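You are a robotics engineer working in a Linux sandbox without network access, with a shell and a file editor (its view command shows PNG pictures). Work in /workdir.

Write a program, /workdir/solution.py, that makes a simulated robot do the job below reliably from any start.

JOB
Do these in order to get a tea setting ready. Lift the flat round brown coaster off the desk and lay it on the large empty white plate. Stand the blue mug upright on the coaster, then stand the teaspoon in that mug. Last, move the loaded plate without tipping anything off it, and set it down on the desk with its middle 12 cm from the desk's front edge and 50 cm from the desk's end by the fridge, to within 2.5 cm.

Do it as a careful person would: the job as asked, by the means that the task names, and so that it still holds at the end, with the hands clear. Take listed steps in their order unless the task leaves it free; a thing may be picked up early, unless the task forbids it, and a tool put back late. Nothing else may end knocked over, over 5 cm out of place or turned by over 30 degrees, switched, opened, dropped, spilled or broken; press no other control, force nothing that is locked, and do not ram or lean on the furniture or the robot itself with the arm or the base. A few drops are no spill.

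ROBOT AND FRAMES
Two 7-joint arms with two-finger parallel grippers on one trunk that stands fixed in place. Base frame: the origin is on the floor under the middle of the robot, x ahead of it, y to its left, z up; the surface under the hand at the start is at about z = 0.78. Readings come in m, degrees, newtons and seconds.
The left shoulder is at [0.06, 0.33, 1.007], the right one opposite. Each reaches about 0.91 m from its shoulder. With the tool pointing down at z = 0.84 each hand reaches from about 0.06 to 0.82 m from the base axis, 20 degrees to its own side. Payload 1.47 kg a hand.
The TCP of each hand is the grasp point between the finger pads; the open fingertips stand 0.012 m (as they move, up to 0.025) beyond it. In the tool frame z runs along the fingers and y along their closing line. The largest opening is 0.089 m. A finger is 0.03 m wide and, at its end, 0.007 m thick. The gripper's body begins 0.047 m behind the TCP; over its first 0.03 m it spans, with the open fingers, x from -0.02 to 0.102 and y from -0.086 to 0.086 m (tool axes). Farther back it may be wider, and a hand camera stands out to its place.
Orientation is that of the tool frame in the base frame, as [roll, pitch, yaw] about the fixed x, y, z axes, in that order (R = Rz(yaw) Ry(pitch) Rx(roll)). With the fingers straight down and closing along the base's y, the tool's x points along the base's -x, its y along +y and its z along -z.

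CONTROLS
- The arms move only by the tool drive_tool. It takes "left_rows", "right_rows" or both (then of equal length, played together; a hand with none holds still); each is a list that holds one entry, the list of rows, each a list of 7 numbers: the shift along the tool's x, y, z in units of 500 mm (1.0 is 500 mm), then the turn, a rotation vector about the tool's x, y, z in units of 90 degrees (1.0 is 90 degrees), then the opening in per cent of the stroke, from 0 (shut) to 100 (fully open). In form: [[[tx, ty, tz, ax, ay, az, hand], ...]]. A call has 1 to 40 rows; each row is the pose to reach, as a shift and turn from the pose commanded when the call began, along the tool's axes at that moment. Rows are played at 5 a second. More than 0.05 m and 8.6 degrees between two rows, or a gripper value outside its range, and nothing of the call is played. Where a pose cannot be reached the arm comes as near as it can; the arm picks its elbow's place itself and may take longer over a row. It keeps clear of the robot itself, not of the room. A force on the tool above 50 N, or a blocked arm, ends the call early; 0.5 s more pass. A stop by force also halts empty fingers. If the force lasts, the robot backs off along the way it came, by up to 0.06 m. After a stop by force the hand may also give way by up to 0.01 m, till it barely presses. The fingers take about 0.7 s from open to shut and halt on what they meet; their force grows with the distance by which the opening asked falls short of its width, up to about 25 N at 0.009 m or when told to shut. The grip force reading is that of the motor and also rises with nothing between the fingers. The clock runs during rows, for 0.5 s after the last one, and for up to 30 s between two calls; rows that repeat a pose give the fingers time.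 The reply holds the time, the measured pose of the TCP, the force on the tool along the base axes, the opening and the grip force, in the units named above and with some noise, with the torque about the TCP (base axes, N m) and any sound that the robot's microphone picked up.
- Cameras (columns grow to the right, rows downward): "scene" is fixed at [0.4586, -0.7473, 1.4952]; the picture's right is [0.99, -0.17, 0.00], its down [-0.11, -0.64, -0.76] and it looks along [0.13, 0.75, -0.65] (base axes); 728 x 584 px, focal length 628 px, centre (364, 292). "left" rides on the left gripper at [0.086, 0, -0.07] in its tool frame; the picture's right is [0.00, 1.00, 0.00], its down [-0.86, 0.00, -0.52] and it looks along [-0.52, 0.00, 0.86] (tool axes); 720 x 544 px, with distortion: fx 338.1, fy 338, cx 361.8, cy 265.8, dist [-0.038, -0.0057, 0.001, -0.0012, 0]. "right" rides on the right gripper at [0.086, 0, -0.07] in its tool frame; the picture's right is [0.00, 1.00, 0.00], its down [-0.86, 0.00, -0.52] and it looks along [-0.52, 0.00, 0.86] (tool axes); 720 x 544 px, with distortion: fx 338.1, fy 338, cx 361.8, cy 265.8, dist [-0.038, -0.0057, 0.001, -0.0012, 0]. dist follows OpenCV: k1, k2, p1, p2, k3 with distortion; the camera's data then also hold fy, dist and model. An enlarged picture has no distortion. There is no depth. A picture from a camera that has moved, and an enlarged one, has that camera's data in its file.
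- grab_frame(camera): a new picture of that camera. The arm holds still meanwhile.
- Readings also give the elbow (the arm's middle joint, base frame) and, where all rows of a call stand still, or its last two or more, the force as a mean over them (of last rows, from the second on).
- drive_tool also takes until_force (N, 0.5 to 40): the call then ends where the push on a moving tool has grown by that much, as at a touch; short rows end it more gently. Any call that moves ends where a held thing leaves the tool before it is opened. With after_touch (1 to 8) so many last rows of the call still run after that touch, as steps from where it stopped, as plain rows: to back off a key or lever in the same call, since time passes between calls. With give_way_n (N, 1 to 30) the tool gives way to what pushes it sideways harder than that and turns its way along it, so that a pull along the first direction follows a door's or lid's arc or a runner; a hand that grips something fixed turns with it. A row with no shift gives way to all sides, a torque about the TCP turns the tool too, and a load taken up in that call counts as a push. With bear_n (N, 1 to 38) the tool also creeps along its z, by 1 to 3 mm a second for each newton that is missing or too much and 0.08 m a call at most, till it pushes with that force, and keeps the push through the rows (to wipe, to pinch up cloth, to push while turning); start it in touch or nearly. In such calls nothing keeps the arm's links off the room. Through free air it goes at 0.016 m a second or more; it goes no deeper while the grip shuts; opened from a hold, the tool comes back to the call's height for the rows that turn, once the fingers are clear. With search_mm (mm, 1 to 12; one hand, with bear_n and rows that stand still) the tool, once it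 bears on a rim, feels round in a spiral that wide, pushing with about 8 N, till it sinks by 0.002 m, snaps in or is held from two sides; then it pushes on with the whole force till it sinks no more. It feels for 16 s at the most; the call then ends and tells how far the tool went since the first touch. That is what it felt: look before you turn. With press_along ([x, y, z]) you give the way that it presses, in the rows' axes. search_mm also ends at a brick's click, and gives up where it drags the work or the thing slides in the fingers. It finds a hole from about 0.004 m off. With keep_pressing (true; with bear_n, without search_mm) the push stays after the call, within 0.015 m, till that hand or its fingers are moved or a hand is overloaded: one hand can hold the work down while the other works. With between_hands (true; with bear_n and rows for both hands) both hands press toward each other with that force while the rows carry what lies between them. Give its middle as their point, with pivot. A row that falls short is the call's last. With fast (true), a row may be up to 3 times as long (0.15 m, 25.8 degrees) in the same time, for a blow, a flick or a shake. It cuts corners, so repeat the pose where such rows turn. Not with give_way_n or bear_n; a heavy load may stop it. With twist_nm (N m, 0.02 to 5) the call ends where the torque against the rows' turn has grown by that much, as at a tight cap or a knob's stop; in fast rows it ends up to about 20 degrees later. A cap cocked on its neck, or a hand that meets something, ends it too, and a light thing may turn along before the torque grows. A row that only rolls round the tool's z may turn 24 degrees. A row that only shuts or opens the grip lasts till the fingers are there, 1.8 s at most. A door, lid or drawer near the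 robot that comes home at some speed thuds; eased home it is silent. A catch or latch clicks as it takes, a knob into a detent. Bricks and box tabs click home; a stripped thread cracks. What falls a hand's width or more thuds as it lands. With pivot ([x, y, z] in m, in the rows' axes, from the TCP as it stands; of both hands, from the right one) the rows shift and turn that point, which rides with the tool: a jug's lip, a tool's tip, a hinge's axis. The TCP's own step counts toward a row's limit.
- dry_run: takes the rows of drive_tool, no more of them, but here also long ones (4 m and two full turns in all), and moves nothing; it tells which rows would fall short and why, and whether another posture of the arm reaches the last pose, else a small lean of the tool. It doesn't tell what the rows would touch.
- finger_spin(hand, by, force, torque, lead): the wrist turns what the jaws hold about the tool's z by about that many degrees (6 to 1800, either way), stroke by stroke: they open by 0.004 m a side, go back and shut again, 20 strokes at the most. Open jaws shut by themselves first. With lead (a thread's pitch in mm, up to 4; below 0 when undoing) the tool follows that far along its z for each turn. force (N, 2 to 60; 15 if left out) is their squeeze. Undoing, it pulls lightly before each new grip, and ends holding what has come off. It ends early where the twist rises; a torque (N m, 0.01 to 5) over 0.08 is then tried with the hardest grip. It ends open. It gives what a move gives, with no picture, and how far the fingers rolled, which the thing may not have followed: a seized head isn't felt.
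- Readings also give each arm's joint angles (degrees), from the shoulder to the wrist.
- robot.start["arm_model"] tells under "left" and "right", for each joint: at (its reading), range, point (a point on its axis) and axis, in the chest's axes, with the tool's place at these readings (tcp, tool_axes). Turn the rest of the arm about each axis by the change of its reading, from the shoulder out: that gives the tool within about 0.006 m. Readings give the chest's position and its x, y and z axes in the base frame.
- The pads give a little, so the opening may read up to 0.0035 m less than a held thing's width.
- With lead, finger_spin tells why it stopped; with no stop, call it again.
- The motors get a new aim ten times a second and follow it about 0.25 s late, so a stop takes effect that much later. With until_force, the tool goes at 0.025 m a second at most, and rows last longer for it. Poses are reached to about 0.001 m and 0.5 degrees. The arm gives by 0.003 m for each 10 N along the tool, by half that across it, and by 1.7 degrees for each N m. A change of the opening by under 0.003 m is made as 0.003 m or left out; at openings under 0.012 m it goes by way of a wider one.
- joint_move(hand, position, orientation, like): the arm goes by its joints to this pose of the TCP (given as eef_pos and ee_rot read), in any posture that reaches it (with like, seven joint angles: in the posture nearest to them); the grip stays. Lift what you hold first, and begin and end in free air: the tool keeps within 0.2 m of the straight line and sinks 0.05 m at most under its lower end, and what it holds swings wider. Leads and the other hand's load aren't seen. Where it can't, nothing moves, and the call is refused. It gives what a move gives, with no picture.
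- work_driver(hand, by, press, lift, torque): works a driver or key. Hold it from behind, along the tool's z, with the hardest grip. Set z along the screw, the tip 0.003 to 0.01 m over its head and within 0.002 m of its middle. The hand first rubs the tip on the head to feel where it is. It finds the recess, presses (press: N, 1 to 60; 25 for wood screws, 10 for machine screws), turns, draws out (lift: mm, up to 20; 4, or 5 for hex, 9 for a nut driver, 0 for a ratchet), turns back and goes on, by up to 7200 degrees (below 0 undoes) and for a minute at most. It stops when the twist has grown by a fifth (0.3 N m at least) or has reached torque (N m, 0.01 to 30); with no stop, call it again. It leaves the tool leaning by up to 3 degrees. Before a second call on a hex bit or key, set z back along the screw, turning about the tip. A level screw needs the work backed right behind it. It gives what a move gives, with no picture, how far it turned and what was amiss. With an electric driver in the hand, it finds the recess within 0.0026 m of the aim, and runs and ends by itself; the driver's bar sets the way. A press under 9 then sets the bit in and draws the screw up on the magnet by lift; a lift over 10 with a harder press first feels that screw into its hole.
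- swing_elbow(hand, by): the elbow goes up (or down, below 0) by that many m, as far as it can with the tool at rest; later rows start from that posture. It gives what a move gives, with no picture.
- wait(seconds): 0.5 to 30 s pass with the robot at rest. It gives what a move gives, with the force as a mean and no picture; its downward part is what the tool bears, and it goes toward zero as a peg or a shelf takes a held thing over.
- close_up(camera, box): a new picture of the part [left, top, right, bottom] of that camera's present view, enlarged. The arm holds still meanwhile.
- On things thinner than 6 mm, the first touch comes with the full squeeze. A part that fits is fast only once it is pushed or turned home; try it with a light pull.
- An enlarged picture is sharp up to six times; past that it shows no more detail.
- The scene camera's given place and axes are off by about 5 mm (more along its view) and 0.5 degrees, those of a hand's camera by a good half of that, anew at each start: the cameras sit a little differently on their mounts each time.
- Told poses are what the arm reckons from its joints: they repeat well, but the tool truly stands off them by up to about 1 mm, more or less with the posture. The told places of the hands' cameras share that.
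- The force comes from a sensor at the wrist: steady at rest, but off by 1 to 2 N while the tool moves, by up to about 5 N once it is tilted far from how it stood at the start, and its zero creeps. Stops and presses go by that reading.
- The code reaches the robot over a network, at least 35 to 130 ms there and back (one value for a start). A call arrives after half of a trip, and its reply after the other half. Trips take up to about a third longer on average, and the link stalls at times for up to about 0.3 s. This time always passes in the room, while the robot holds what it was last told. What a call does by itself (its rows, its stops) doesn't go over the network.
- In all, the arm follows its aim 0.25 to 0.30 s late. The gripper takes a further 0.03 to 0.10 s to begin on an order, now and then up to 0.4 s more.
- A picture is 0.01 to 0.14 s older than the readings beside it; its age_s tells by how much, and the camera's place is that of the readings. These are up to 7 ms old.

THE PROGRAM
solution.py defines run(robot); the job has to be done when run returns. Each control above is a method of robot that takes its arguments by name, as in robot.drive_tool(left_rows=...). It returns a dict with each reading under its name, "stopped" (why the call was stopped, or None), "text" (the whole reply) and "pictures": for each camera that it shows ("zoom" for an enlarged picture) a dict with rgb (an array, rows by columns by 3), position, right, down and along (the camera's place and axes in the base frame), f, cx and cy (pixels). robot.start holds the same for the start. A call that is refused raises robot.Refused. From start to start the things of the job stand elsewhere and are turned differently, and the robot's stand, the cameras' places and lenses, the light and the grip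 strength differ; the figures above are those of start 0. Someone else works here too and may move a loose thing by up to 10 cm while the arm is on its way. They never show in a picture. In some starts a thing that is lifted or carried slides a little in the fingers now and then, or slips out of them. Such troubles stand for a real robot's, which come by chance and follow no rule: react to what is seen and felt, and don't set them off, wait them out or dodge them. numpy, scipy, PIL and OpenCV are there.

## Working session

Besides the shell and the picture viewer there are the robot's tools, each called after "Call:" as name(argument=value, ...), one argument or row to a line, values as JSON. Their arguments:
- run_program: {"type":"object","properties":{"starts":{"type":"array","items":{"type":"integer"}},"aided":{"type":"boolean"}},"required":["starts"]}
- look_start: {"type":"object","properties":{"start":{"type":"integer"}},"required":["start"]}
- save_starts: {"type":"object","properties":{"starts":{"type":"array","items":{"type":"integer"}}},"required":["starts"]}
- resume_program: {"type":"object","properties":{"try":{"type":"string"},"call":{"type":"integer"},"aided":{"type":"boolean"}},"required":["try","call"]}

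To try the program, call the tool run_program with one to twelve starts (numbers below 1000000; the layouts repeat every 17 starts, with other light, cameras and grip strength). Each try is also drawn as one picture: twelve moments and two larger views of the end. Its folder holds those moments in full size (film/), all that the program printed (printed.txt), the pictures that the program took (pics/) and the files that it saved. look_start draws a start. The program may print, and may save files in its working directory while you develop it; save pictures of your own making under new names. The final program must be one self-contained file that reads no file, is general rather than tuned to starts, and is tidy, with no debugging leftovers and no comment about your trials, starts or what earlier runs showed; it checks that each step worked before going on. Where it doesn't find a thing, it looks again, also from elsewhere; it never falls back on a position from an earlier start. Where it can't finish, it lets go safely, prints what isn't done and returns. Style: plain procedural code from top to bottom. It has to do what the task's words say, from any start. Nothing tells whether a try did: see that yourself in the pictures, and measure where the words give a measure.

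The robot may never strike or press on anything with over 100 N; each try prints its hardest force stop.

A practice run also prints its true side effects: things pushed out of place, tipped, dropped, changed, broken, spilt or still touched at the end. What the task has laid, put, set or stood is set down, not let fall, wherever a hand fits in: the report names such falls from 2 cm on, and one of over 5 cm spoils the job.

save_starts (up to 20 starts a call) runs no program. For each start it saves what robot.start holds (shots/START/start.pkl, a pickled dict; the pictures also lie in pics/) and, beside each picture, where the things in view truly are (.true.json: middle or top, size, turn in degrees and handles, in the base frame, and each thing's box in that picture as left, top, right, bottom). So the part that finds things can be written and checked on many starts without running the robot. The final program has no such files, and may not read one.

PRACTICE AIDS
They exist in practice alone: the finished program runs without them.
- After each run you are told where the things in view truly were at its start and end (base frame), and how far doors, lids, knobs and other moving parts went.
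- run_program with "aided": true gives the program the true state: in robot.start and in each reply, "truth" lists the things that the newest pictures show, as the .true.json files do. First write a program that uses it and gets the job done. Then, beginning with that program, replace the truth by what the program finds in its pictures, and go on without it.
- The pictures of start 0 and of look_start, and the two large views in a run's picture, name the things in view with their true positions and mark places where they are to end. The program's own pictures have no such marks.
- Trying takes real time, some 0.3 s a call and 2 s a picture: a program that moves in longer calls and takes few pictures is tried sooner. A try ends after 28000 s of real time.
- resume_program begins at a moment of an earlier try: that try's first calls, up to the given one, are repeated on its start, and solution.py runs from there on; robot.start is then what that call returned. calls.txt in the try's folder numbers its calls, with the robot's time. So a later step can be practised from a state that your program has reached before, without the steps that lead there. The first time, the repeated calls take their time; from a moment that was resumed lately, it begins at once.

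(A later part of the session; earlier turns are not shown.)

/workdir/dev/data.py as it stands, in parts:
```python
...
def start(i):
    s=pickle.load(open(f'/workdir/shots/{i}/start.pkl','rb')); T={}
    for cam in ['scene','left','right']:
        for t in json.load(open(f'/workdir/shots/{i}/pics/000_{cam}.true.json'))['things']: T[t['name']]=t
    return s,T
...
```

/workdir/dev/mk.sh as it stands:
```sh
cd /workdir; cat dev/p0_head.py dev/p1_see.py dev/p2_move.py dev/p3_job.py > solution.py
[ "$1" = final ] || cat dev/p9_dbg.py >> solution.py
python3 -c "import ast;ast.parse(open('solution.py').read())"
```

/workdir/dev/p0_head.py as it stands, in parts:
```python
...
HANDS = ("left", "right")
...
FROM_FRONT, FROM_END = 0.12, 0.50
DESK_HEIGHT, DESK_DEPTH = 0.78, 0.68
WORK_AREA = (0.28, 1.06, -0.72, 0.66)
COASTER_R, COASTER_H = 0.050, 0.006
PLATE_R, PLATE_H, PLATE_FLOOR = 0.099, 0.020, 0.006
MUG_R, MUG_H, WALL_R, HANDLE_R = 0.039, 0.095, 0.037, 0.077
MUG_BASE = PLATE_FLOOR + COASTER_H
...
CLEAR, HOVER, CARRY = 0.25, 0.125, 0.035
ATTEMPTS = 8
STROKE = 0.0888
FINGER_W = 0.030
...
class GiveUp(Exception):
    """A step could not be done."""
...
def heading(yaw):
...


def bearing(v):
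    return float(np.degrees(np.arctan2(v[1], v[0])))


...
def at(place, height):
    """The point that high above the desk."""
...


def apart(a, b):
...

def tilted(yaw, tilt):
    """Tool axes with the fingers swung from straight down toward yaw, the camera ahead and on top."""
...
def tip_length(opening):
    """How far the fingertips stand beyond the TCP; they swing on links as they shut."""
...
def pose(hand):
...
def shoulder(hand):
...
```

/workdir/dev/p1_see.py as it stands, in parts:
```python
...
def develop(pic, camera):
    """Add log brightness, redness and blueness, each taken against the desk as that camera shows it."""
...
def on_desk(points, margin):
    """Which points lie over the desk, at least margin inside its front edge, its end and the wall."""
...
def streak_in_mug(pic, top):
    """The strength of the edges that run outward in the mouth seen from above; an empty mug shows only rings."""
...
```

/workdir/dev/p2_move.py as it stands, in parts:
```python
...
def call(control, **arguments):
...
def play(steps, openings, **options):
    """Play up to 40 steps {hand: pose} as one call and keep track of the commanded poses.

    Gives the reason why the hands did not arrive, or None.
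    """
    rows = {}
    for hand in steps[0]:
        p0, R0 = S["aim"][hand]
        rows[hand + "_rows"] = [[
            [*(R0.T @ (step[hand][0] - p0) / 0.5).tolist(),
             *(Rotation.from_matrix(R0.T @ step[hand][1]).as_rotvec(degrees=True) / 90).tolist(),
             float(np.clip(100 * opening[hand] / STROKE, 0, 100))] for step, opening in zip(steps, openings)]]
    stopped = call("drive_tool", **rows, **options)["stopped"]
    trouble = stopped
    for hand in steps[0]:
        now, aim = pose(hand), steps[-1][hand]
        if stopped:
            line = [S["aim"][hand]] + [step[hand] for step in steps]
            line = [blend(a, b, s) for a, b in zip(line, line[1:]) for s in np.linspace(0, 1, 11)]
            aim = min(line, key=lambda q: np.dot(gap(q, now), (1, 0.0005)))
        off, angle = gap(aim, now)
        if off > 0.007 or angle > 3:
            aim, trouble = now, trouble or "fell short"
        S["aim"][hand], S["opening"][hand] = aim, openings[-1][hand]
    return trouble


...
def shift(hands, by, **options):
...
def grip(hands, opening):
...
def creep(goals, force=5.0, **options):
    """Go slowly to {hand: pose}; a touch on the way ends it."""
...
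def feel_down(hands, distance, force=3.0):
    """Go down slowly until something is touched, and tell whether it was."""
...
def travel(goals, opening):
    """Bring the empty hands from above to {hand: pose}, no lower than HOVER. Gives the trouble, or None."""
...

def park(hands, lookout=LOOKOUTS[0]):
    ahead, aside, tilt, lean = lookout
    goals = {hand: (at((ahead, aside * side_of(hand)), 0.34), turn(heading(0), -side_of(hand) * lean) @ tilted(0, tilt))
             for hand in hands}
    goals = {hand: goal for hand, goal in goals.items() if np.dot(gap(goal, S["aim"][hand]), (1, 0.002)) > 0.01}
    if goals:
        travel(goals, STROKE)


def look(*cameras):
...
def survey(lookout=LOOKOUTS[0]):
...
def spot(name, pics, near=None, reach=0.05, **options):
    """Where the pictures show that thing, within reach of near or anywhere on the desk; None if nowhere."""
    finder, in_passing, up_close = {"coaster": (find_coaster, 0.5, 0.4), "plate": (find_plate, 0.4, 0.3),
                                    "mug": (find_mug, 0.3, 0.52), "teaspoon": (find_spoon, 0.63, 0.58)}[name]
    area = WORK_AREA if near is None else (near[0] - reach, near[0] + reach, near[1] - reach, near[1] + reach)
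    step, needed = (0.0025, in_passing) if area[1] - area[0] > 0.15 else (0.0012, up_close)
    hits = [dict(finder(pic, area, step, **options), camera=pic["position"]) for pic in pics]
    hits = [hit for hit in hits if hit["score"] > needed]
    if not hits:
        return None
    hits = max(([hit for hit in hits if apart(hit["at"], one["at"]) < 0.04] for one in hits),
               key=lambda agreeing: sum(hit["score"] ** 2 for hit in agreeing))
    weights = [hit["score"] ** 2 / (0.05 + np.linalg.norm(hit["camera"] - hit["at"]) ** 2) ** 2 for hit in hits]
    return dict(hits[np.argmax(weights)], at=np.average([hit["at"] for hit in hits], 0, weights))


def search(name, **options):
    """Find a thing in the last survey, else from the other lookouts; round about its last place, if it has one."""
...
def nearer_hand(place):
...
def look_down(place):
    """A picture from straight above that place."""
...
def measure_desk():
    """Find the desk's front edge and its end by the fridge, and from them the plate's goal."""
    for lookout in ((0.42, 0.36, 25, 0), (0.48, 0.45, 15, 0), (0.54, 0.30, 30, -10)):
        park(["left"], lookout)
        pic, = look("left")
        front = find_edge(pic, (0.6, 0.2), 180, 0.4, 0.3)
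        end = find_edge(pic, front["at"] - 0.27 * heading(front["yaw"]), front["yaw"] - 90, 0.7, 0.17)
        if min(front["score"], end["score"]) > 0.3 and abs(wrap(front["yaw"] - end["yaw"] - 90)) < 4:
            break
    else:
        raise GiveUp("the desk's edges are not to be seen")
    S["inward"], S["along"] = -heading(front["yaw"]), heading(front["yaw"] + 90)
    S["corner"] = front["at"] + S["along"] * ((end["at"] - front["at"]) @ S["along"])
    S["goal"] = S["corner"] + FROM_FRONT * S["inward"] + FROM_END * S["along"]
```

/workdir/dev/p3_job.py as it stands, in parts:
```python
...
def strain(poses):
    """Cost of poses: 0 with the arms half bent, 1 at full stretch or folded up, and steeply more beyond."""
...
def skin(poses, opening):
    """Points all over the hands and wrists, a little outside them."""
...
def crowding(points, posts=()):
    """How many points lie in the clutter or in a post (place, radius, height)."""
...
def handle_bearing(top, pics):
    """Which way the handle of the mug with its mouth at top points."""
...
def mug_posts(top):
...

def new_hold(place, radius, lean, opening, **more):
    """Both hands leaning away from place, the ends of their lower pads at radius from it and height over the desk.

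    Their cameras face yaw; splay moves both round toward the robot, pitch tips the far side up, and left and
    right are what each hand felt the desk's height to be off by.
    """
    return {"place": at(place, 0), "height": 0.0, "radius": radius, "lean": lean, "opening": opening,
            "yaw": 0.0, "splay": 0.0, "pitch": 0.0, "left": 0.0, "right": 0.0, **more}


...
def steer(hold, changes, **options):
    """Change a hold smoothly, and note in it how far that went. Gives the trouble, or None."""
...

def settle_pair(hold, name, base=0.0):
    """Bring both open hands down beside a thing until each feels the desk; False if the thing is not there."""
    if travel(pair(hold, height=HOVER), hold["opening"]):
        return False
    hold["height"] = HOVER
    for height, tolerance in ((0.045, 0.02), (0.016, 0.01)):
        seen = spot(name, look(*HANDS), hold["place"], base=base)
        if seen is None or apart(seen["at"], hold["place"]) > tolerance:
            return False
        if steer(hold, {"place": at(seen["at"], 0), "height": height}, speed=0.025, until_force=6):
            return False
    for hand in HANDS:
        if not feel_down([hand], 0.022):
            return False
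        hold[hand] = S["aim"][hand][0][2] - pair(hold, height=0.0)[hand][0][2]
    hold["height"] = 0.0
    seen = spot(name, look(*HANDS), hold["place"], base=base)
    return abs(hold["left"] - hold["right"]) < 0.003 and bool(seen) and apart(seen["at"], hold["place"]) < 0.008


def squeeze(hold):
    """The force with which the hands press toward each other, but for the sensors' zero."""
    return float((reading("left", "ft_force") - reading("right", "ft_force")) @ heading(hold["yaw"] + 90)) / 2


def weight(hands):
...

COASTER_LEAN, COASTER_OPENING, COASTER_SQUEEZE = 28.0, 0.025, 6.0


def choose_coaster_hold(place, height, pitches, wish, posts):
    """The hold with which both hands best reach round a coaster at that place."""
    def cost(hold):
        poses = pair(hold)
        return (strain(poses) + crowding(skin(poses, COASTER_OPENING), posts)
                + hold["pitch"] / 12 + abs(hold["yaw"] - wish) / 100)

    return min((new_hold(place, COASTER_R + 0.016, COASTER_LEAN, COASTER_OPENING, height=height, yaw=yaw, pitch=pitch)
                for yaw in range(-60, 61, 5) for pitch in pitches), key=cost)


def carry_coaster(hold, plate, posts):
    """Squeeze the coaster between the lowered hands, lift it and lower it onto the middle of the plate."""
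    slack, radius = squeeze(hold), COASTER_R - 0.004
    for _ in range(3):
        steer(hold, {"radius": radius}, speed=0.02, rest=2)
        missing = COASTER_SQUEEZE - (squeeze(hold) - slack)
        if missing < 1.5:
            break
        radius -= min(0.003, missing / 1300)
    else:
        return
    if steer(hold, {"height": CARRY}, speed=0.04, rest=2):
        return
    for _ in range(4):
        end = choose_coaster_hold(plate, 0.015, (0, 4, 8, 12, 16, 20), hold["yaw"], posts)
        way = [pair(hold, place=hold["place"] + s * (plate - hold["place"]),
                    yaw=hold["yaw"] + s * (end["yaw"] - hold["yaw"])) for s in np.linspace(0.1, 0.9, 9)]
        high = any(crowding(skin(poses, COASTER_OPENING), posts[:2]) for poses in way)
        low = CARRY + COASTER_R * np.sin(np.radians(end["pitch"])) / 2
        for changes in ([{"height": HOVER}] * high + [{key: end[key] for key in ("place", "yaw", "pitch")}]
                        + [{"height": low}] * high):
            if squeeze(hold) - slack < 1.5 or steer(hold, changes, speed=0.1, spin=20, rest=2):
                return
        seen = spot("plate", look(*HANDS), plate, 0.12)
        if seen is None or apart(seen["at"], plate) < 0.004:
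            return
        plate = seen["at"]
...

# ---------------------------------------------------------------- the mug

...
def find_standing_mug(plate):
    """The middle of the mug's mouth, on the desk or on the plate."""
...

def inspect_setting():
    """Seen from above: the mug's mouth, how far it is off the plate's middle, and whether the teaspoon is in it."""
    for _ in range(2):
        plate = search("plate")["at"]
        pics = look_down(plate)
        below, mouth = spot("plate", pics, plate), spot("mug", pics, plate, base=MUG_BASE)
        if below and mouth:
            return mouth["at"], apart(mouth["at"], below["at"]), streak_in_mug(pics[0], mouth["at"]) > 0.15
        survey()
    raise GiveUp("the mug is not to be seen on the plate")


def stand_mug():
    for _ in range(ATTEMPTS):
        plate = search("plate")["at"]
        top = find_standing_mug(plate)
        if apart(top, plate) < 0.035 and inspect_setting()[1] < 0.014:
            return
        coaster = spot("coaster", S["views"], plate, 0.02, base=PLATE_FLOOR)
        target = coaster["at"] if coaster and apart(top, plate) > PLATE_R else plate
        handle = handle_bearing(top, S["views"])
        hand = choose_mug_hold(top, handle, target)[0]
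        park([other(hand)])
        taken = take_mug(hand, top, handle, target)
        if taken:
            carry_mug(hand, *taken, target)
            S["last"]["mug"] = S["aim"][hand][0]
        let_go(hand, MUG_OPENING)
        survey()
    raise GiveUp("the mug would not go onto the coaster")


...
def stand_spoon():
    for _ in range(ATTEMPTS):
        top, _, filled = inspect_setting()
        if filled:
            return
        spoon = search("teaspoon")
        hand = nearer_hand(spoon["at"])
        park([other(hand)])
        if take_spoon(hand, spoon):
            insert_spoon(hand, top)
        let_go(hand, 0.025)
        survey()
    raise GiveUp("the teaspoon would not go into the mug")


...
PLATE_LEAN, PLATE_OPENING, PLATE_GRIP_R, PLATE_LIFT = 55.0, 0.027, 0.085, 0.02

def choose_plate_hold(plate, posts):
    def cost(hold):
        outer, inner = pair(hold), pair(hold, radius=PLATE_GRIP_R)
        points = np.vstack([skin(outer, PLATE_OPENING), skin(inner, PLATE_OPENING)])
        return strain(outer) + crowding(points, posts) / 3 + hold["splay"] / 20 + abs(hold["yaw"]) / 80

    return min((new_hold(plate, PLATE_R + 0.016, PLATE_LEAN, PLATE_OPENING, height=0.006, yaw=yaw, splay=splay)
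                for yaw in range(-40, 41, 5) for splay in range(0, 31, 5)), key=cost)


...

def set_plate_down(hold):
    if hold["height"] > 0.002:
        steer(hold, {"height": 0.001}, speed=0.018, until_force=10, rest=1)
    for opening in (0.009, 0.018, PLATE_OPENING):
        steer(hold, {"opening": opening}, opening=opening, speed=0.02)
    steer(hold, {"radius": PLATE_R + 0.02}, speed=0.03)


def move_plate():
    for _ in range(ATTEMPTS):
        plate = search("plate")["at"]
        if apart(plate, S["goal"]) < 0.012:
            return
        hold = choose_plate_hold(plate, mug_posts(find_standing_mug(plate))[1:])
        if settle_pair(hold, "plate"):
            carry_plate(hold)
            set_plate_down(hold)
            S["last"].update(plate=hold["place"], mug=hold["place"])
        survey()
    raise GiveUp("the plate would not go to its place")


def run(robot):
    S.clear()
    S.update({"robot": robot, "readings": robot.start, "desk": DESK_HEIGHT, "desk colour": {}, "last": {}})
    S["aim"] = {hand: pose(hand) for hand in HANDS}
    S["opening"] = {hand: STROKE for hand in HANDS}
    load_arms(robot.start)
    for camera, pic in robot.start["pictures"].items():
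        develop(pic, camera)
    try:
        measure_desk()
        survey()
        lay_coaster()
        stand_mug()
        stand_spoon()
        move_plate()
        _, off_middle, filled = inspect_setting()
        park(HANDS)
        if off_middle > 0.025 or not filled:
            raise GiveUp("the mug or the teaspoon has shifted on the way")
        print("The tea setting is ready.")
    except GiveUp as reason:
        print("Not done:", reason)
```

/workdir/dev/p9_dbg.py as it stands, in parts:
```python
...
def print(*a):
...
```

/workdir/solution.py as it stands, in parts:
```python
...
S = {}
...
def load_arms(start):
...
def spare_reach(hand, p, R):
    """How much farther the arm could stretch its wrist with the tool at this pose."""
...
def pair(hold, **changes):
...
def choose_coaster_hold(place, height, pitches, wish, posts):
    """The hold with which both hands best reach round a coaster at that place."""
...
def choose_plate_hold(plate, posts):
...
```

```bash
cd /workdir; grep -n "T side plate\|T coaster\|settle_pair\|carry_coaster" runs/019_start9/log.txt | head -30 | cut -c1-170; for r in 019_start1 019_start15 018_start3 017_start13; do echo $r; grep  "T coaster\|settle_pair\|feel_down" runs/$r/log.txt | head -11 | cut -c1-110; done
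```

```text
20:#13 t24 travel:557<settle_pair:730 l p[0.6644 0.3655 0.9319] F[-0.4 0.8 0.1] o0.0248 q[-26 47 25 59 6 92 -32] r p[0.6096 0.2448 0.9324] F[-0.2 -0.1 0.3] o0.0248 q[28 5
21:   see coaster settle_pair:734<lay_coaster:816 lr #15 [0.634 0.306] 1.00 err [-1 2]
22:#16 t29 settle_pair:737<lay_coaster:816 l p[0.6613 0.3662 0.8517] F[-0.9 0.5 -0.4] o0.0248 q[-26 49 24 69 6 81 -35] r p[0.6068 0.2454 0.8529] F[0.0 0.0 0.3] o0.0248 q[
23:   see coaster settle_pair:734<lay_coaster:816 lr #18 [0.635 0.305] 1.00 err [0 1]
24:#19 t32 settle_pair:737<lay_coaster:816 l p[0.6620 0.3658 0.8230] F[-0.5 0.1 0.1] o0.0248 q[-26 51 23 70 5 78 -36] r p[0.6070 0.2449 0.8236] F[0.2 0.1 -0.1] o0.0248 q[
25:#20 t34 feel_down:514<settle_pair:740 l p[0.6621 0.3659 0.8112] F[-1.2 0.4 0.6] o0.0248 q[-26 52 23 70 5 76 -36] STOP stopped in row 7 (left hand): the force on the to
26:#21 t36 feel_down:514<settle_pair:740 r p[0.6070 0.2452 0.8109] F[-0.2 -0.2 0.7] o0.0248 q[28 65 30 58 -24 36 78] STOP stopped in row 7 (right hand): the force on the 
27:   see coaster settle_pair:744<lay_coaster:816 lr #23 [0.637 0.305] 1.00 err [2 1]
28:      T coaster [0.636, 0.306, 0.783] -147.0 tilt 0 [0.78, 0.786]
29:#24 t39 carry_coaster:777<lay_coaster:817 l p[0.6545 0.3512 0.8113] F[1.8 4.4 0.2] o0.0255 q[-26 49 23 75 6 73 -35] r p[0.6156 0.2614 0.8107] F[-1.7 -4.3 1.4] o0.0255 
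30:      T coaster [0.636, 0.306, 0.817] -148.0 tilt 1 [0.813, 0.821]
31:#25 t41 carry_coaster:784<lay_coaster:817 l p[0.6549 0.3511 0.8465] F[1.1 4.5 -0.4] o0.0255 q[-26 47 24 74 6 77 -34] r p[0.6155 0.2618 0.8440] F[-1.9 -4.3 0.0] o0.0255
33:      T coaster [0.636, 0.306, 0.907] -147.0 tilt 1 [0.903, 0.912]
34:#26 t43 carry_coaster:794<lay_coaster:817 l p[0.6538 0.3514 0.9363] F[1.2 4.9 0.0] o0.0255 q[-26 42 24 66 7 89 -31] r p[0.6160 0.2613 0.9344] F[-1.7 -4.2 -0.1] o0.0255
35:      T coaster [0.538, -0.046, 0.908] -147.0 tilt 1 [0.904, 0.912]
36:#27 t49 carry_coaster:794<lay_coaster:817 l p[0.5561 -0.0002 0.9353] F[1.4 4.7 -0.2] o0.0255 q[-2 29 33 92 14 62 -4] r p[0.5177 -0.0901 0.9365] F[-1.9 -4.4 -0.2] o0.02
37:      T coaster [0.537, -0.046, 0.817] -148.0 tilt 0 [0.814, 0.82]
38:      T side plate [0.569, 0.04, 0.79] 0.0 tilt 0 [0.78, 0.8]
39:#28 t51 carry_coaster:794<lay_coaster:817 l p[0.5561 -0.0005 0.8453] F[1.1 4.0 -0.4] o0.0255 q[-2 36 33 97 11 51 -7] r p[0.5168 -0.0902 0.8454] F[-1.5 -3.6 0.3] o0.025
40:   see plate carry_coaster:796<lay_coaster:817 lr #30 [0.567 0.042] 0.71 err [-2 2]
42:      T coaster [0.568, 0.043, 0.817] -157.0 tilt 0 [0.814, 0.82]
43:#31 t54 carry_coaster:794<lay_coaster:817 l p[0.5940 0.0843 0.8452] F[2.0 4.1 0.1] o0.0255 q[-8 41 31 88 7 64 -21] r p[0.5404 0.0025 0.8448] F[-2.7 -4.1 0.3] o0.0255 q
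44:   see plate carry_coaster:796<lay_coaster:817 lr #33 [0.569 0.039] 0.75 err [-0 -1]
45:      T coaster [0.568, 0.043, 0.789] -158.0 tilt 0 [0.786, 0.792]
182:#107 t182 travel:557<settle_pair:730 l p[0.5710 0.1690 0.9305] F[-0.2 0.6 -0.8] o0.0275 q[-2 18 0 113 61 70 -35] r p[0.5709 -0.0862 0.9300] F[-0.1 -0.2 0.2] o0.0267 q
183:   see plate settle_pair:734<move_plate:1111 lr #109 [0.569 0.039] 0.56 err [-0 -1]
184:#110 t187 settle_pair:737<move_plate:1111 l p[0.5688 0.1660 0.8505] F[-0.5 0.2 -0.8] o0.0275 q[-2 26 1 114 65 64 -44] r p[0.5688 -0.0882 0.8508] F[0.2 -0.1 0.1] o0.02
185:   see plate settle_pair:734<move_plate:1111 lr #112 [0.568 0.040] 0.43 err [-1 0]
186:#113 t190 settle_pair:737<move_plate:1111 l p[0.5686 0.1672 0.8216] F[-0.3 0.5 -0.9] o0.0275 q[-2 30 2 114 66 63 -47] r p[0.5684 -0.0874 0.8218] F[-0.1 0.0 -0.2] o0.0
187:#114 t192 feel_down:514<settle_pair:740 l p[0.5683 0.1674 0.8130] F[-0.4 0.8 -0.2] o0.0272 q[-2 30 2 114 66 62 -48] STOP stopped in row 5 (left hand): the force on th
019_start1
#12 t21 travel:557<settle_pair:730 l p[0.5719 0.4323 0.9330] F[0.0 0.5 0.1] o0.0247 q[-20 26 -1 88 21 85 -47] 
   see coaster settle_pair:734<lay_coaster:816 lr #14 [0.549 0.368] 1.00 err [2 -1]
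#15 t26 settle_pair:737<lay_coaster:816 l p[0.5718 0.4307 0.8519] F[0.1 0.4 0.0] o0.0247 q[-20 31 -1 94 22 75 
   see coaster settle_pair:734<lay_coaster:816 lr #17 [0.550 0.367] 1.00 err [3 -2]
      T coaster [0.485, 0.346, 0.783] -44.0 tilt 0 [0.78, 0.786]
#18 t29 settle_pair:737<lay_coaster:816 l p[0.5735 0.4296 0.8234] F[-0.1 0.1 0.1] o0.0247 q[-19 34 -0 95 23 72
#19 t31 feel_down:514<settle_pair:740 l p[0.5738 0.4301 0.8107] F[-0.3 0.2 1.1] o0.0247 q[-19 35 -0 95 23 70 -
      T coaster [0.484, 0.348, 0.783] -43.0 tilt 0 [0.78, 0.786]
#20 t33 feel_down:514<settle_pair:740 r p[0.5279 0.3047 0.8140] F[-0.5 -0.9 0.1] o0.0247 q[51 59 3 63 12 32 63
   see coaster settle_pair:744<lay_coaster:816 lr #22 [0.501 0.337] 0.42 err [17 -11]
#32 t50 travel:557<settle_pair:730 l p[0.4855 0.4149 0.9329] F[0.2 0.3 0.2] o0.0247 q[-22 3 -2 120 27 71 -36] 
019_start15
#12 t19 travel:557<settle_pair:730 l p[0.4721 0.2226 0.9332] F[0.2 -0.1 -0.1] o0.0248 q[2 -7 0 133 34 57 -18] 
   see coaster settle_pair:734<lay_coaster:816 lr #14 [0.472 0.155] 1.00 err [-0 3]
#15 t24 settle_pair:737<lay_coaster:816 l p[0.4719 0.2214 0.8527] F[0.0 -0.3 0.0] o0.0248 q[3 2 1 137 40 46 -2
   see coaster settle_pair:734<lay_coaster:816 lr #17 [0.473 0.154] 1.00 err [1 2]
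      T coaster [0.531, 0.108, 0.783] 148.0 tilt 0 [0.78, 0.786]
#18 t27 settle_pair:737<lay_coaster:816 l p[0.4731 0.2207 0.8236] F[0.3 -0.4 -0.1] o0.0248 q[3 6 2 138 44 42 -
#19 t29 feel_down:514<settle_pair:740 l p[0.4732 0.2208 0.8103] F[-0.2 0.1 1.1] o0.0248 q[3 8 2 138 45 41 -32]
#20 t30 feel_down:514<settle_pair:740 r p[0.4726 0.0874 0.8142] F[-0.1 -0.3 -0.4] o0.0248 q[34 26 9 116 42 26 
   see coaster settle_pair:744<lay_coaster:816 lr #22 [0.522 0.109] 0.56 err [-9 1]
#32 t50 travel:557<settle_pair:730 l p[0.5313 0.1769 0.9333] F[0.0 0.0 -0.1] o0.0255 q[4 5 3 121 34 56 -12] r 
   see coaster settle_pair:734<lay_coaster:816 lr #34 [0.532 0.111] 1.00 err [1 3]
018_start3
#12 t17 travel:557<settle_pair:730 l p[0.4977 0.2549 0.9327] F[-0.1 -0.1 0.6] o0.0247 q[-4 -2 2 127 33 60 -21]
   see coaster settle_pair:734<lay_coaster:816 lr #14 [0.497 0.190] 1.00 err [2 2]
#15 t22 settle_pair:737<lay_coaster:816 l p[0.4966 0.2564 0.8525] F[-0.2 -0.2 0.6] o0.0247 q[-4 6 3 132 38 49 
   see coaster settle_pair:734<lay_coaster:816 lr #17 [0.498 0.190] 1.00 err [3 2]
      T coaster [0.524, 0.241, 0.783] -53.0 tilt 0 [0.78, 0.786]
#18 t24 settle_pair:737<lay_coaster:816 l p[0.4971 0.2567 0.8238] F[0.1 -0.2 0.4] o0.0247 q[-4 10 3 132 40 46 
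#19 t26 feel_down:514<settle_pair:740 l p[0.4975 0.2569 0.8166] F[-0.2 -0.3 1.4] o0.0247 q[-4 11 3 132 40 45 -
#20 t28 feel_down:514<settle_pair:740 r p[0.4980 0.1229 0.8108] F[-1.5 -0.9 -0.3] o0.0247 q[36 33 8 106 37 28 
   see coaster settle_pair:744<lay_coaster:816 lr #22 [0.528 0.239] 0.87 err [4 -2]
#32 t44 travel:557<settle_pair:730 l p[0.5285 0.3084 0.9327] F[0.2 -0.5 0.7] o0.0255 q[-12 5 3 119 31 64 -25] 
   see coaster settle_pair:734<lay_coaster:816 lr #34 [0.526 0.244] 1.00 err [2 3]
017_start13
#12 t17 travel:557<settle_pair:730 l p[0.4291 0.0849 0.9328] F[0.0 0.0 0.2] o0.0247 q[23 -9 1 138 37 46 -1] r 
   see coaster settle_pair:734<lay_coaster:816 lr #14 [0.422 0.015] 1.00 err [-1 1]
#15 t22 settle_pair:737<lay_coaster:816 l p[0.4224 0.0823 0.8530] F[0.3 0.3 0.3] o0.0247 q[25 -0 2 142 48 34 -
   see coaster settle_pair:734<lay_coaster:816 lr #17 [0.423 0.015] 1.00 err [-0 1]
      T coaster [0.404, -0.058, 0.783] -85.0 tilt 0 [0.78, 0.786]
#18 t25 settle_pair:737<lay_coaster:816 l p[0.4225 0.0820 0.8233] F[0.3 0.0 0.5] o0.0247 q[25 4 3 142 53 31 -1
#19 t27 feel_down:514<settle_pair:740 l p[0.4223 0.0819 0.8107] F[0.5 0.3 0.1] o0.0247 q[25 6 3 142 56 30 -21]
#20 t28 feel_down:514<settle_pair:740 r p[0.4229 -0.0513 0.8162] F[1.6 -0.6 0.7] o0.0247 q[28 8 4 139 55 28 -1
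   see coaster settle_pair:744<lay_coaster:816 lr #22 NONE
#32 t47 travel:557<settle_pair:730 l p[0.4045 0.0101 0.9329] F[0.5 0.2 0.3] o0.0247 q[34 -7 2 136 37 40 8] r p
   see coaster settle_pair:734<lay_coaster:816 lr #34 [0.404 -0.056] 0.99 err [0 2]
```

```bash
cd /workdir; cat > dev/t18.py <<'EOF'
exec(open('solution.py').read()); exec(open('dev/data.py').read())
s,T=start(0); S.update(desk=0.78); load_arms(s); S['clutter']=np.zeros((78,138))
print('coaster hold: min spare (mm) by x rows, y cols')
ys=np.arange(-0.1,0.51,0.05)
print('     ',' '.join('%5.2f'%y for y in ys))
for x in np.arange(0.38,0.8,0.04):
    row=[]
    for y in ys:
        h=choose_coaster_hold(np.array([x,y,0.78]),0.0,(0,),0,[])
        row.append(min(spare_reach(k,*v) for k,v in pair(h).items())*1000)
    print('%.2f '%x,' '.join('%5.0f'%v for v in row))
print('on plate')
ys=np.arange(-0.3,0.31,0.05)
print('     ',' '.join('%5.2f'%y for y in ys))
for x in np.arange(0.58,0.86,0.04):
    row=[]
    for y in ys:
        h=choose_coaster_hold(np.array([x,y,0.78]),0.015,(0,4,8,12,16,20),0,[])
        g=choose_plate_hold(np.array([x,y,0.78]),[])
        row.append('%3.0f/%2d/%3.0f'%(min(spare_reach(k,*v) for k,v in pair(h).items())*1000,h['pitch'],min(spare_reach(k,*v) for k,v in pair(g).items())*1000))
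    print('%.2f '%x,' '.join(row))
for i in range(17):
    s,T=start(i); print(i,*[(n,np.round(T[n]['centre'][:2],2).tolist()) for n in('coaster','side plate','mug','teaspoon') if n in T],T['desk top fridge end']['top'][:2])
EOF
python3 dev/t18.py
```

```text
coaster hold: min spare (mm) by x rows, y cols
      -0.10 -0.05  0.00  0.05  0.10  0.15  0.20  0.25  0.30  0.35  0.40  0.45  0.50
0.38    338   359   371   358   337   302   257   217   169   127    84    40     7
0.42    285   312   334   312   285   254   220   184   145   105    63    32    -7
0.46    252   277   297   277   252   223   191   156   120    81    41    20   -23
0.50    218   241   260   241   218   191   161   128    93    56    38     3   -41
0.54    183   205   222   204   183   158   129    98    64    38    22   -18   -61
0.58    147   168   183   167   147   123    97    67    46    37     2   -39   -81
0.62    111   130   145   130   111    89    63    47    41    14   -22   -63  -109
0.66     75    92   106    92    74    53    42    43    11   -13   -53  -101  -145
0.70     52    54    67    54    51    43    30    11   -19   -59  -101  -145  -190
0.74     14    22    28    22    14     7    -5   -41   -69  -109  -152  -196  -230
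0.78    -37   -22   -11   -23   -38   -56   -76  -100  -125  -153  -183  -226  -259
on plate
      -0.30 -0.25 -0.20 -0.15 -0.10 -0.05 -0.00  0.05  0.10  0.15  0.20  0.25  0.30
0.58   46/ 0/112  67/ 0/138  97/ 0/160 123/ 0/177 147/ 0/191 167/ 0/199 183/ 0/202 167/ 0/199 147/ 0/190 123/ 0/177  96/ 0/159  67/ 0/138  45/ 0/112
0.62   41/ 0/ 79  47/ 0/103  63/ 0/123  89/ 0/139 111/ 0/152 130/ 0/159 144/ 0/162 129/ 0/159 111/ 0/152  88/ 0/139  63/ 0/123  47/ 0/102  41/ 0/ 78
0.66   12/ 0/ 44  44/ 0/ 67  42/ 0/ 86  53/ 0/101  74/ 0/113  92/ 0/120 106/ 0/122  92/ 0/120  74/ 0/112  53/ 0/101  42/ 0/ 86  43/ 0/ 67  11/ 0/ 44
0.70    5/12/ 31  12/ 4/ 54  30/ 0/ 48  43/ 0/ 63  51/ 0/ 74  54/ 0/ 80  67/ 0/ 82  54/ 0/ 80  51/ 0/ 73  43/ 0/ 63  30/ 0/ 48  12/ 4/ 54   9/16/ 31
0.74  -15/20/ 35  11/16/ 39  27/12/ 36  33/ 8/ 50  29/ 4/ 34  38/ 4/ 40  44/ 4/ 42  38/ 4/ 40  28/ 4/ 34  32/ 8/ 50  27/12/ 35  11/16/ 39 -15/20/ 34
0.78  -47/20/ 39 -14/20/ 40  11/20/ 43  20/16/ 36  19/12/ 47  31/12/ 55  37/12/ 58  32/12/ 55  19/12/ 47  20/16/ 36  11/20/ 42 -14/20/ 40 -48/20/ 39
0.82  -89/20/ 15 -55/20/ 33 -29/20/ 25  -5/20/ 42   7/20/ 32  13/20/ 41  26/20/ 45  23/20/ 40   7/20/ 32  -5/20/ 41 -29/20/ 25 -55/20/ 32 -90/20/ 15
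0.86  -139/20/-18 -104/20/  8 -80/20/ 31 -59/20/ 39 -41/20/ 36 -25/20/ 47 -12/20/ 53 -25/20/ 47 -41/20/ 36 -59/20/ 38 -81/20/ 31 -104/20/  8 -139/20/-18
0 ('coaster', [0.48, 0.2]) ('side plate', [0.59, -0.02]) ('mug', [0.92, 0.14]) ('teaspoon', [0.52, -0.29]) [0.69, 0.21]
1 ('coaster', [0.55, 0.37]) ('side plate', [0.53, 0.06]) ('mug', [0.73, 0.08]) ('teaspoon', [0.49, -0.27]) [0.69, 0.26]
2 ('coaster', [0.46, 0.27]) ('side plate', [0.49, 0.01]) ('mug', [0.91, 0.32]) ('teaspoon', [0.55, -0.3]) [0.69, 0.26]
3 ('coaster', [0.5, 0.19]) ('side plate', [0.58, -0.08]) ('mug', [0.82, 0.16]) ('teaspoon', [0.65, -0.51]) [0.69, 0.16]
4 ('coaster', [0.54, 0.28]) ('side plate', [0.43, -0.13]) ('mug', [0.72, 0.2]) ('teaspoon', [0.48, -0.46]) [0.69, 0.21]
5 ('coaster', [0.57, 0.21]) ('side plate', [0.58, -0.08]) ('mug', [0.8, 0.19]) ('teaspoon', [0.44, -0.27]) [0.69, 0.21]
6 ('coaster', [0.49, 0.26]) ('side plate', [0.61, -0.02]) ('mug', [0.79, 0.22]) ('teaspoon', [0.6, -0.2]) [0.69, 0.26]
7 ('coaster', [0.67, 0.17]) ('side plate', [0.8, -0.02]) ('mug', [0.93, 0.18]) ('teaspoon', [0.49, -0.27]) [0.74, 0.26]
8 ('coaster', [0.46, 0.18]) ('side plate', [0.62, -0.03]) ('mug', [0.93, 0.26]) ('teaspoon', [0.44, -0.32]) [0.69, 0.21]
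9 ('coaster', [0.64, 0.3]) ('side plate', [0.54, -0.05]) ('mug', [0.74, 0.14]) ('teaspoon', [0.4, -0.31]) [0.69, 0.21]
10 ('coaster', [0.45, 0.23]) ('side plate', [0.52, -0.07]) ('mug', [0.83, 0.07]) ('teaspoon', [0.5, -0.44]) [0.69, 0.21]
11 ('coaster', [0.44, 0.11]) ('side plate', [0.68, 0.11]) ('mug', [0.64, 0.34]) ('teaspoon', [0.55, -0.37]) [0.69, 0.21]
12 ('coaster', [0.43, 0.07]) ('side plate', [0.74, -0.04]) ('mug', [0.66, 0.27]) ('teaspoon', [0.41, -0.15]) [0.69, 0.26]
13 ('coaster', [0.42, 0.01]) ('side plate', [0.71, -0.05]) ('mug', [0.59, 0.2]) ('teaspoon', [0.49, -0.46]) [0.69, 0.21]
14 ('coaster', [0.46, 0.23]) ('side plate', [0.57, -0.07]) ('mug', [0.93, 0.17]) ('teaspoon', [0.44, -0.3]) [0.69, 0.21]
15 ('coaster', [0.47, 0.15]) ('side plate', [0.55, -0.16]) ('mug', [0.83, -0.01]) ('teaspoon', [0.48, -0.33]) [0.69, 0.21]
16 ('coaster', [0.43, 0.33]) ('side plate', [0.54, -0.01]) ('mug', [0.76, 0.02]) ('teaspoon', [0.59, -0.28]) [0.69, 0.21]
```

```bash
cd /workdir; cat > /tmp/ed.py <<'EOF'
import re
def sub(s,a,b):
    assert s.count(a)==1,(s.count(a),a); return s.replace(a,b)
def between(s,a,b,new):
    i=s.index(a); j=s.index(b,i) if b else len(s); return s[:i]+new+s[j:]
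s=open('dev/p0_head.py').read()
s=sub(s,'0.039, 0.095, 0.037, 0.077','0.039, 0.095, 0.0375, 0.077')
s=sub(s,'DESK_HEIGHT, DESK_DEPTH = 0.78, 0.68','DESK_HEIGHT, DESK_DEPTH, EDGE_ROUNDING = 0.78, 0.68, 0.003')
open('dev/p0_head.py','w').write(s)

s=open('dev/p2_move.py').read()
s=sub(s,'''    stopped = call("drive_tool", **rows, **options)["stopped"]
    trouble = stopped
''','''    try:
        trouble = stopped = call("drive_tool", **rows, **options)["stopped"]
    except S["robot"].Refused:
        return "refused"
''')
s=sub(s,'''    finder, in_passing, up_close = {"coaster": (find_coaster, 0.5, 0.4), "plate": (find_plate, 0.4, 0.3),
                                    "mug": (find_mug, 0.3, 0.52), "teaspoon": (find_spoon, 0.63, 0.58)}[name]
''','''    finder, in_passing, up_close = FINDERS[name]
''')
s=sub(s,'''

def park(hands''','''
# For each thing its finder, and the score that is needed in a wide search and in a narrow one.
FINDERS = {"coaster": (find_coaster, 0.5, 0.4), "plate": (find_plate, 0.4, 0.3), "mug": (find_mug, 0.3, 0.52),
           "mug's wall": (find_wall, 0.4, 0.4), "teaspoon": (find_spoon, 0.63, 0.58)}


def park(hands''')
s=sub(s,'''    S["corner"] = front["at"] + S["along"] * ((end["at"] - front["at"]) @ S["along"])
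''','''    S["corner"] = front["at"] + S["along"] * ((end["at"] - front["at"]) @ S["along"]) - EDGE_ROUNDING * S["inward"]
''')
open('dev/p2_move.py','w').write(s)

s=open('dev/p3_job.py').read()
s=between(s,'def settle_pair','def squeeze','''def locate(hold):
    """Where both hands see what they reach round. From low down the loaded plate is told by the mug on it."""
    pics = look(*HANDS)
    if hold["name"] == "plate" and hold["height"] < HOVER:
        seen = spot("mug's wall", pics, hold["place"] + hold["load"], base=MUG_BASE)
        return seen and seen["at"] - hold["load"]
    seen = spot(hold["name"], pics, hold["place"])
    return seen and seen["at"]


def settle_pair(hold):
    """Bring both open hands down beside a thing until each feels the desk; False if the thing is not there."""
    hold["height"] = HOVER
    if travel(pair(hold), hold["opening"]):
        return False
    for height, tolerance in ((0.045, 0.02), (0.016, 0.014)):
        place = locate(hold)
        if place is None or apart(place, hold["place"]) > tolerance:
            return False
        if steer(hold, {"place": at(place, 0), "height": height}, speed=0.025, until_force=6):
            return False
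    for hand in HANDS:
        if not feel_down([hand], 0.022):
            return False
        hold[hand] = S["aim"][hand][0][2] - pair(hold, height=0.0)[hand][0][2]
    hold["height"] = 0.0
    place = locate(hold)
    return abs(hold["left"] - hold["right"]) < 0.003 and place is not None and apart(place, hold["place"]) < 0.008


''')
s=sub(s,'''def new_hold(place, radius, lean, opening, **more):
    """Both hands leaning away from place, the ends of their lower pads at radius from it and height over the desk.
''','''def new_hold(name, place, radius, lean, opening, **more):
    """Both hands leaning away from place, the ends of their lower pads at radius from it and height over the desk.
''')
s=sub(s,'''    return {"place": at(place, 0), "height": 0.0, "radius": radius, "lean": lean, "opening": opening,
''','''    return {"name": name, "place": at(place, 0), "height": 0.0, "radius": radius, "lean": lean, "opening": opening,
''')
s=between(s,'COASTER_LEAN, COASTER_OPENING','# ---------------------------------------------------------------- the mug','''COASTER_LEAN, COASTER_OPENING, COASTER_SQUEEZE = 28.0, 0.025, 6.0
TOO_AWKWARD = 3.0


def awkwardness(hold, posts):
    poses = pair(hold)
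    return strain(poses) + crowding(skin(poses, hold["opening"]), posts)


def choose_coaster_hold(place, support, posts, wish=0.0):
    """The hold with which both hands best reach round a coaster there; over the plate they may pitch to reach."""
    height, pitches = (0.015, range(0, 21, 4)) if support == "plate" else (0.0, [0])
    holds = (new_hold("coaster", place, COASTER_R + 0.016, COASTER_LEAN, COASTER_OPENING,
                      height=height, yaw=yaw, pitch=pitch) for yaw in range(-60, 61, 5) for pitch in pitches)
    return min(holds, key=lambda hold: awkwardness(hold, posts) + hold["pitch"] / 12 + abs(hold["yaw"] - wish) / 100)


def choose_better_place(place, radius, support, posts):
    """A place close by, with a free way to it, where both hands have room for the coaster."""
    outline = np.array([(radius + 0.005) * heading(a) for a in range(0, 360, 15)])

    def cost(there):
        swept = np.vstack([at(place + s * (there - place), 0.004) + outline for s in (0.25, 0.5, 0.75, 1)])
        return (awkwardness(choose_coaster_hold(there, support, posts), posts) + crowding(swept, posts)
                + np.sum(~on_desk(swept, 0.01)) + 10 * apart(there, place))

    return min((place + way * heading(a) for way in (0.05, 0.1) for a in range(0, 360, 30)), key=cost)


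def slide(name, place, target, posts):
    """Draw the coaster or the empty plate to target, with shut fingertips pressing lightly on its middle."""
    hand = nearer_hand(place)
    tip = np.array([-FINGER_W / 2, 0, tip_length(0)])

    def cost(R):
        poses = [{hand: (at(there, 0.006) - R @ tip, R)} for there in (place, target)]
        return sum(strain(p) + crowding(skin(p, 0), posts) for p in poses)

    R = min((tilted(bearing(place - shoulder(hand)) + off, tilt) for tilt in (15, 30, 45, 55) for off in (0, -30, 30)),
            key=cost)
    if travel({hand: (at(place, HOVER) - R @ tip, R)}, 0):
        return
    seen = spot(name, look(hand), place)
    if seen and not creep({hand: (at(seen["at"], 0.03) - R @ tip, R)}) and feel_down([hand], 0.029):
        shift([hand], at(target, 0) - at(seen["at"], 0), speed=0.03, bear_n=5, press_along=(-R[2]).tolist())
        S["last"][name] = target


def carry_coaster(hold, plate, posts):
    """Squeeze the coaster between the lowered hands, lift it and lower it onto the middle of the plate."""
    slack, radius = squeeze(hold), COASTER_R - 0.004
    for _ in range(3):
        steer(hold, {"radius": radius}, speed=0.02, rest=2)
        missing = COASTER_SQUEEZE - (squeeze(hold) - slack)
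        if missing < 1.5:
            break
        radius -= min(0.003, missing / 1300)
    else:
        return
    for _ in range(5):
        end = choose_coaster_hold(plate, "plate", posts, hold["yaw"])
        way = [pair(hold, place=hold["place"] + s * (plate - hold["place"]), height=CARRY,
                    yaw=hold["yaw"] + s * (end["yaw"] - hold["yaw"])) for s in np.linspace(0.1, 0.9, 9)]
        high = any(crowding(skin(poses, COASTER_OPENING), posts) for poses in way)
        if hold["height"] < CARRY and steer(hold, {"height": CARRY}, speed=0.04, rest=2):
            return
        for changes in ([{"height": HOVER}] * high + [{key: end[key] for key in ("place", "yaw", "pitch")}]
                        + [{"height": CARRY}] * high):
            if squeeze(hold) - slack < 1.5 or steer(hold, changes, speed=0.1, spin=20, rest=2):
                return
        seen = spot("plate", look(*HANDS), plate, 0.12)
        if seen is None or apart(seen["at"], plate) < 0.004:
            steer(hold, {"height": -0.002}, speed=0.018, until_force=3)
            seen = spot("plate", look(*HANDS), plate, 0.12)
            if seen is None or apart(seen["at"], plate) < 0.012:
                return
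        plate = S["last"]["plate"] = seen["at"]


def part_hands(hold):
    """Lower what the hands may still hold until it rests, then draw them apart."""
    if hold["height"] >= CARRY:
        steer(hold, {"height": -0.002}, speed=0.018, until_force=3)
    steer(hold, {"radius": hold["radius"] + 0.012, "height": hold["height"] + 0.003}, speed=0.02)


def lay_coaster():
    for attempt in range(ATTEMPTS):
        plate, coaster = search("plate")["at"], search("coaster")["at"]
        if apart(coaster, plate) < 0.013 + 0.002 * attempt:
            return
        mug = mug_posts(search("mug")["at"])
        around = mug + [(plate, PLATE_R, PLATE_H)]
        hold = choose_coaster_hold(coaster, "desk", around)
        if apart(coaster, plate) < PLATE_R:
            slide("coaster", coaster, plate, mug)
        elif awkwardness(hold, around) > TOO_AWKWARD:
            slide("coaster", coaster, choose_better_place(coaster, COASTER_R, "desk", around), around)
        elif awkwardness(choose_coaster_hold(plate, "plate", mug), mug) > TOO_AWKWARD:
            slide("plate", plate, choose_better_place(plate, PLATE_R, "plate", mug + [(coaster, 0.07, 0.006)]), mug)
        elif settle_pair(hold):
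            carry_coaster(hold, plate, mug)
            part_hands(hold)
            S["last"]["coaster"] = hold["place"]
        survey()
    raise GiveUp("the coaster would not go onto the plate")


''')
s=between(s,'def inspect_setting','def stand_mug','''def inspect_setting():
    """Seen from above: the plate's middle, the mug's mouth, and whether the teaspoon is in it."""
    for _ in range(2):
        plate = search("plate")["at"]
        pics = look_down(plate)
        below, mouth = spot("plate", pics, plate), spot("mug", pics, plate, base=MUG_BASE)
        if below and mouth:
            return below["at"], mouth["at"], streak_in_mug(pics[0], mouth["at"]) > 0.135
        survey()
    raise GiveUp("the mug is not to be seen on the plate")


''')
s=between(s,'def stand_mug','        handle = handle_bearing(top, S["views"])','''def stand_mug():
    off_middle = np.zeros(3)
    for _ in range(ATTEMPTS):
        plate = search("plate")["at"]
        top = find_standing_mug(plate)
        if apart(top, plate) < 0.05:
            below, mouth, _ = inspect_setting()
            if apart(mouth, below + off_middle) < 0.014:
                return
        elif apart(top, plate) > PLATE_R:
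            coaster = spot("coaster", S["views"], plate, 0.035, base=PLATE_FLOOR)
            if coaster is None:
                raise GiveUp("the coaster is no longer on the plate")
            off_middle = coaster["at"] - plate
        target = plate + off_middle
''')
s=sub(s,'top, _, filled = inspect_setting()\n        if filled','_, top, filled = inspect_setting()\n        if filled')
s=between(s,'def choose_plate_hold','def set_plate_down','''def choose_plate_hold(plate, top):
    handle = mug_posts(top)[1:]

    def cost(hold):
        outer, inner = pair(hold), pair(hold, radius=PLATE_GRIP_R)
        points = np.vstack([skin(outer, PLATE_OPENING), skin(inner, PLATE_OPENING)])
        return strain(outer) + crowding(points, handle) / 3 + hold["splay"] / 20 + abs(hold["yaw"]) / 80

    return min((new_hold("plate", plate, PLATE_R + 0.016, PLATE_LEAN, PLATE_OPENING, height=0.006, yaw=yaw,
                         splay=splay, load=top - plate) for yaw in range(-40, 41, 5) for splay in range(0, 31, 5)),
               key=cost)


def carry_plate(hold):
    """Slide the lowered hands onto the rim, pinch it, and carry the plate just over the desk to its goal."""
    steer(hold, {"height": 0.001}, speed=0.02, rest=2)
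    empty = weight(HANDS)
    if steer(hold, {"radius": PLATE_GRIP_R}, speed=0.02, until_force=15):
        return
    for opening in (0.018, 0.009):
        steer(hold, {"opening": opening}, opening=opening, speed=0.02)
    grip(HANDS, 0)
    if not all(map(holds, HANDS)) or steer(hold, {"height": PLATE_LIFT}, speed=0.025, rest=3):
        return
    if all(map(holds, HANDS)) and weight(HANDS) - empty > 2.5:
        steer(hold, {"place": S["goal"], "yaw": 0.0}, speed=0.08, spin=15, rest=2)


''')
s=between(s,'def move_plate',None,'''def move_plate():
    for _ in range(ATTEMPTS):
        plate, top, filled = inspect_setting()
        if apart(top, plate) > 0.035 or not filled:
            raise GiveUp("the mug or the teaspoon has shifted on the plate")
        if apart(plate, S["goal"]) < 0.012:
            return
        hold = choose_plate_hold(plate, top)
        if settle_pair(hold):
            carry_plate(hold)
            set_plate_down(hold)
            S["last"].update(plate=hold["place"], mug=hold["place"])
        survey()
    raise GiveUp("the plate would not go to its place")


# ---------------------------------------------------------------- the job

def run(robot):
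    S.clear()
    S.update({"robot": robot, "readings": robot.start, "desk": DESK_HEIGHT, "desk colour": {}, "last": {}})
    S["aim"] = {hand: pose(hand) for hand in HANDS}
    S["opening"] = {hand: STROKE for hand in HANDS}
    load_arms(robot.start)
    for camera, pic in robot.start["pictures"].items():
        develop(pic, camera)
    to_do = {"coaster on the plate": lay_coaster, "mug on the coaster": stand_mug,
             "teaspoon in the mug": stand_spoon, "plate at its place": move_plate}
    try:
        measure_desk()
        survey()
        for step in list(to_do):
            to_do[step]()
            del to_do[step]
        print("The tea setting is ready.")
    except (GiveUp, robot.Refused) as reason:
        print("Not done: %s (%s)." % (", ".join(to_do), reason))
    try:
        park(HANDS)
    except GiveUp as reason:
        print("Not done: hands away from the desk (%s)." % reason)
''')
open('dev/p3_job.py','w').write(s)
EOF
cp -r dev/p?_*.py dev/old/; python3 /tmp/ed.py; sh dev/mk.sh final; cat dev/t10.py | head -30
```

```text
for f in('p0_head','p1_see','p2_move','p3_job','data'): exec(open(f'dev/{f}.py').read())
import time
for k in range(17):
    run=f'012_start{k}' if k<9 else f'013_start{k}'
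    R=list(runpics(run)); S['views']=[r[2]() for r in R[-3:]]; T=R[-1][3]; S['clutter']=map_clutter(S['views'])
    t0=time.time()
    c=np.array(T['coaster']['centre']); pl=np.array(T['side plate']['centre']); m=at(mug_axis(T['mug']),MUG_H)
    posts=mug_posts(m); hb=handle_bearing(m,S['views'])
    h=choose_coaster_hold(c,0,(0,),0,posts+[(pl,PLATE_R,PLATE_H)]); e=choose_coaster_hold(pl,0.015,(0,4,8,12,16,20),h['yaw'],posts)
    ph=choose_plate_hold(pl,[])
    d=lambda h,o,ps:'y%d s%d p%d st%.1f cr%d'%(h['yaw'],h['splay'],h['pitch'],strain(pair(h)),crowding(skin(pair(h),o),ps))
    mh=choose_mug_hold(m,hb,pl)
    sp={'at':np.array(T['teaspoon']['centre']),'yaw':T['teaspoon']['yaw']}
    S['aim']={'right':spoon_hand(sp,0.03)}
    y,place=choose_spoon_way('right',at(pl,0.107))
    print(k,'handle err %.0f'%wrap(hb-T['mug']['yaw']),'| C',d(h,.025,posts),'| lay',d(e,.025,posts),'| plate',d(ph,.027,[]),'| mug',mh[0][0],np.round(mh[1:],3),'| spoon cr',crowding(skin({'right':spoon_hand(sp,0)},0.03)),'%.0f'%y,place[:2].round(2),'%.1fs'%(time.time()-t0))
```

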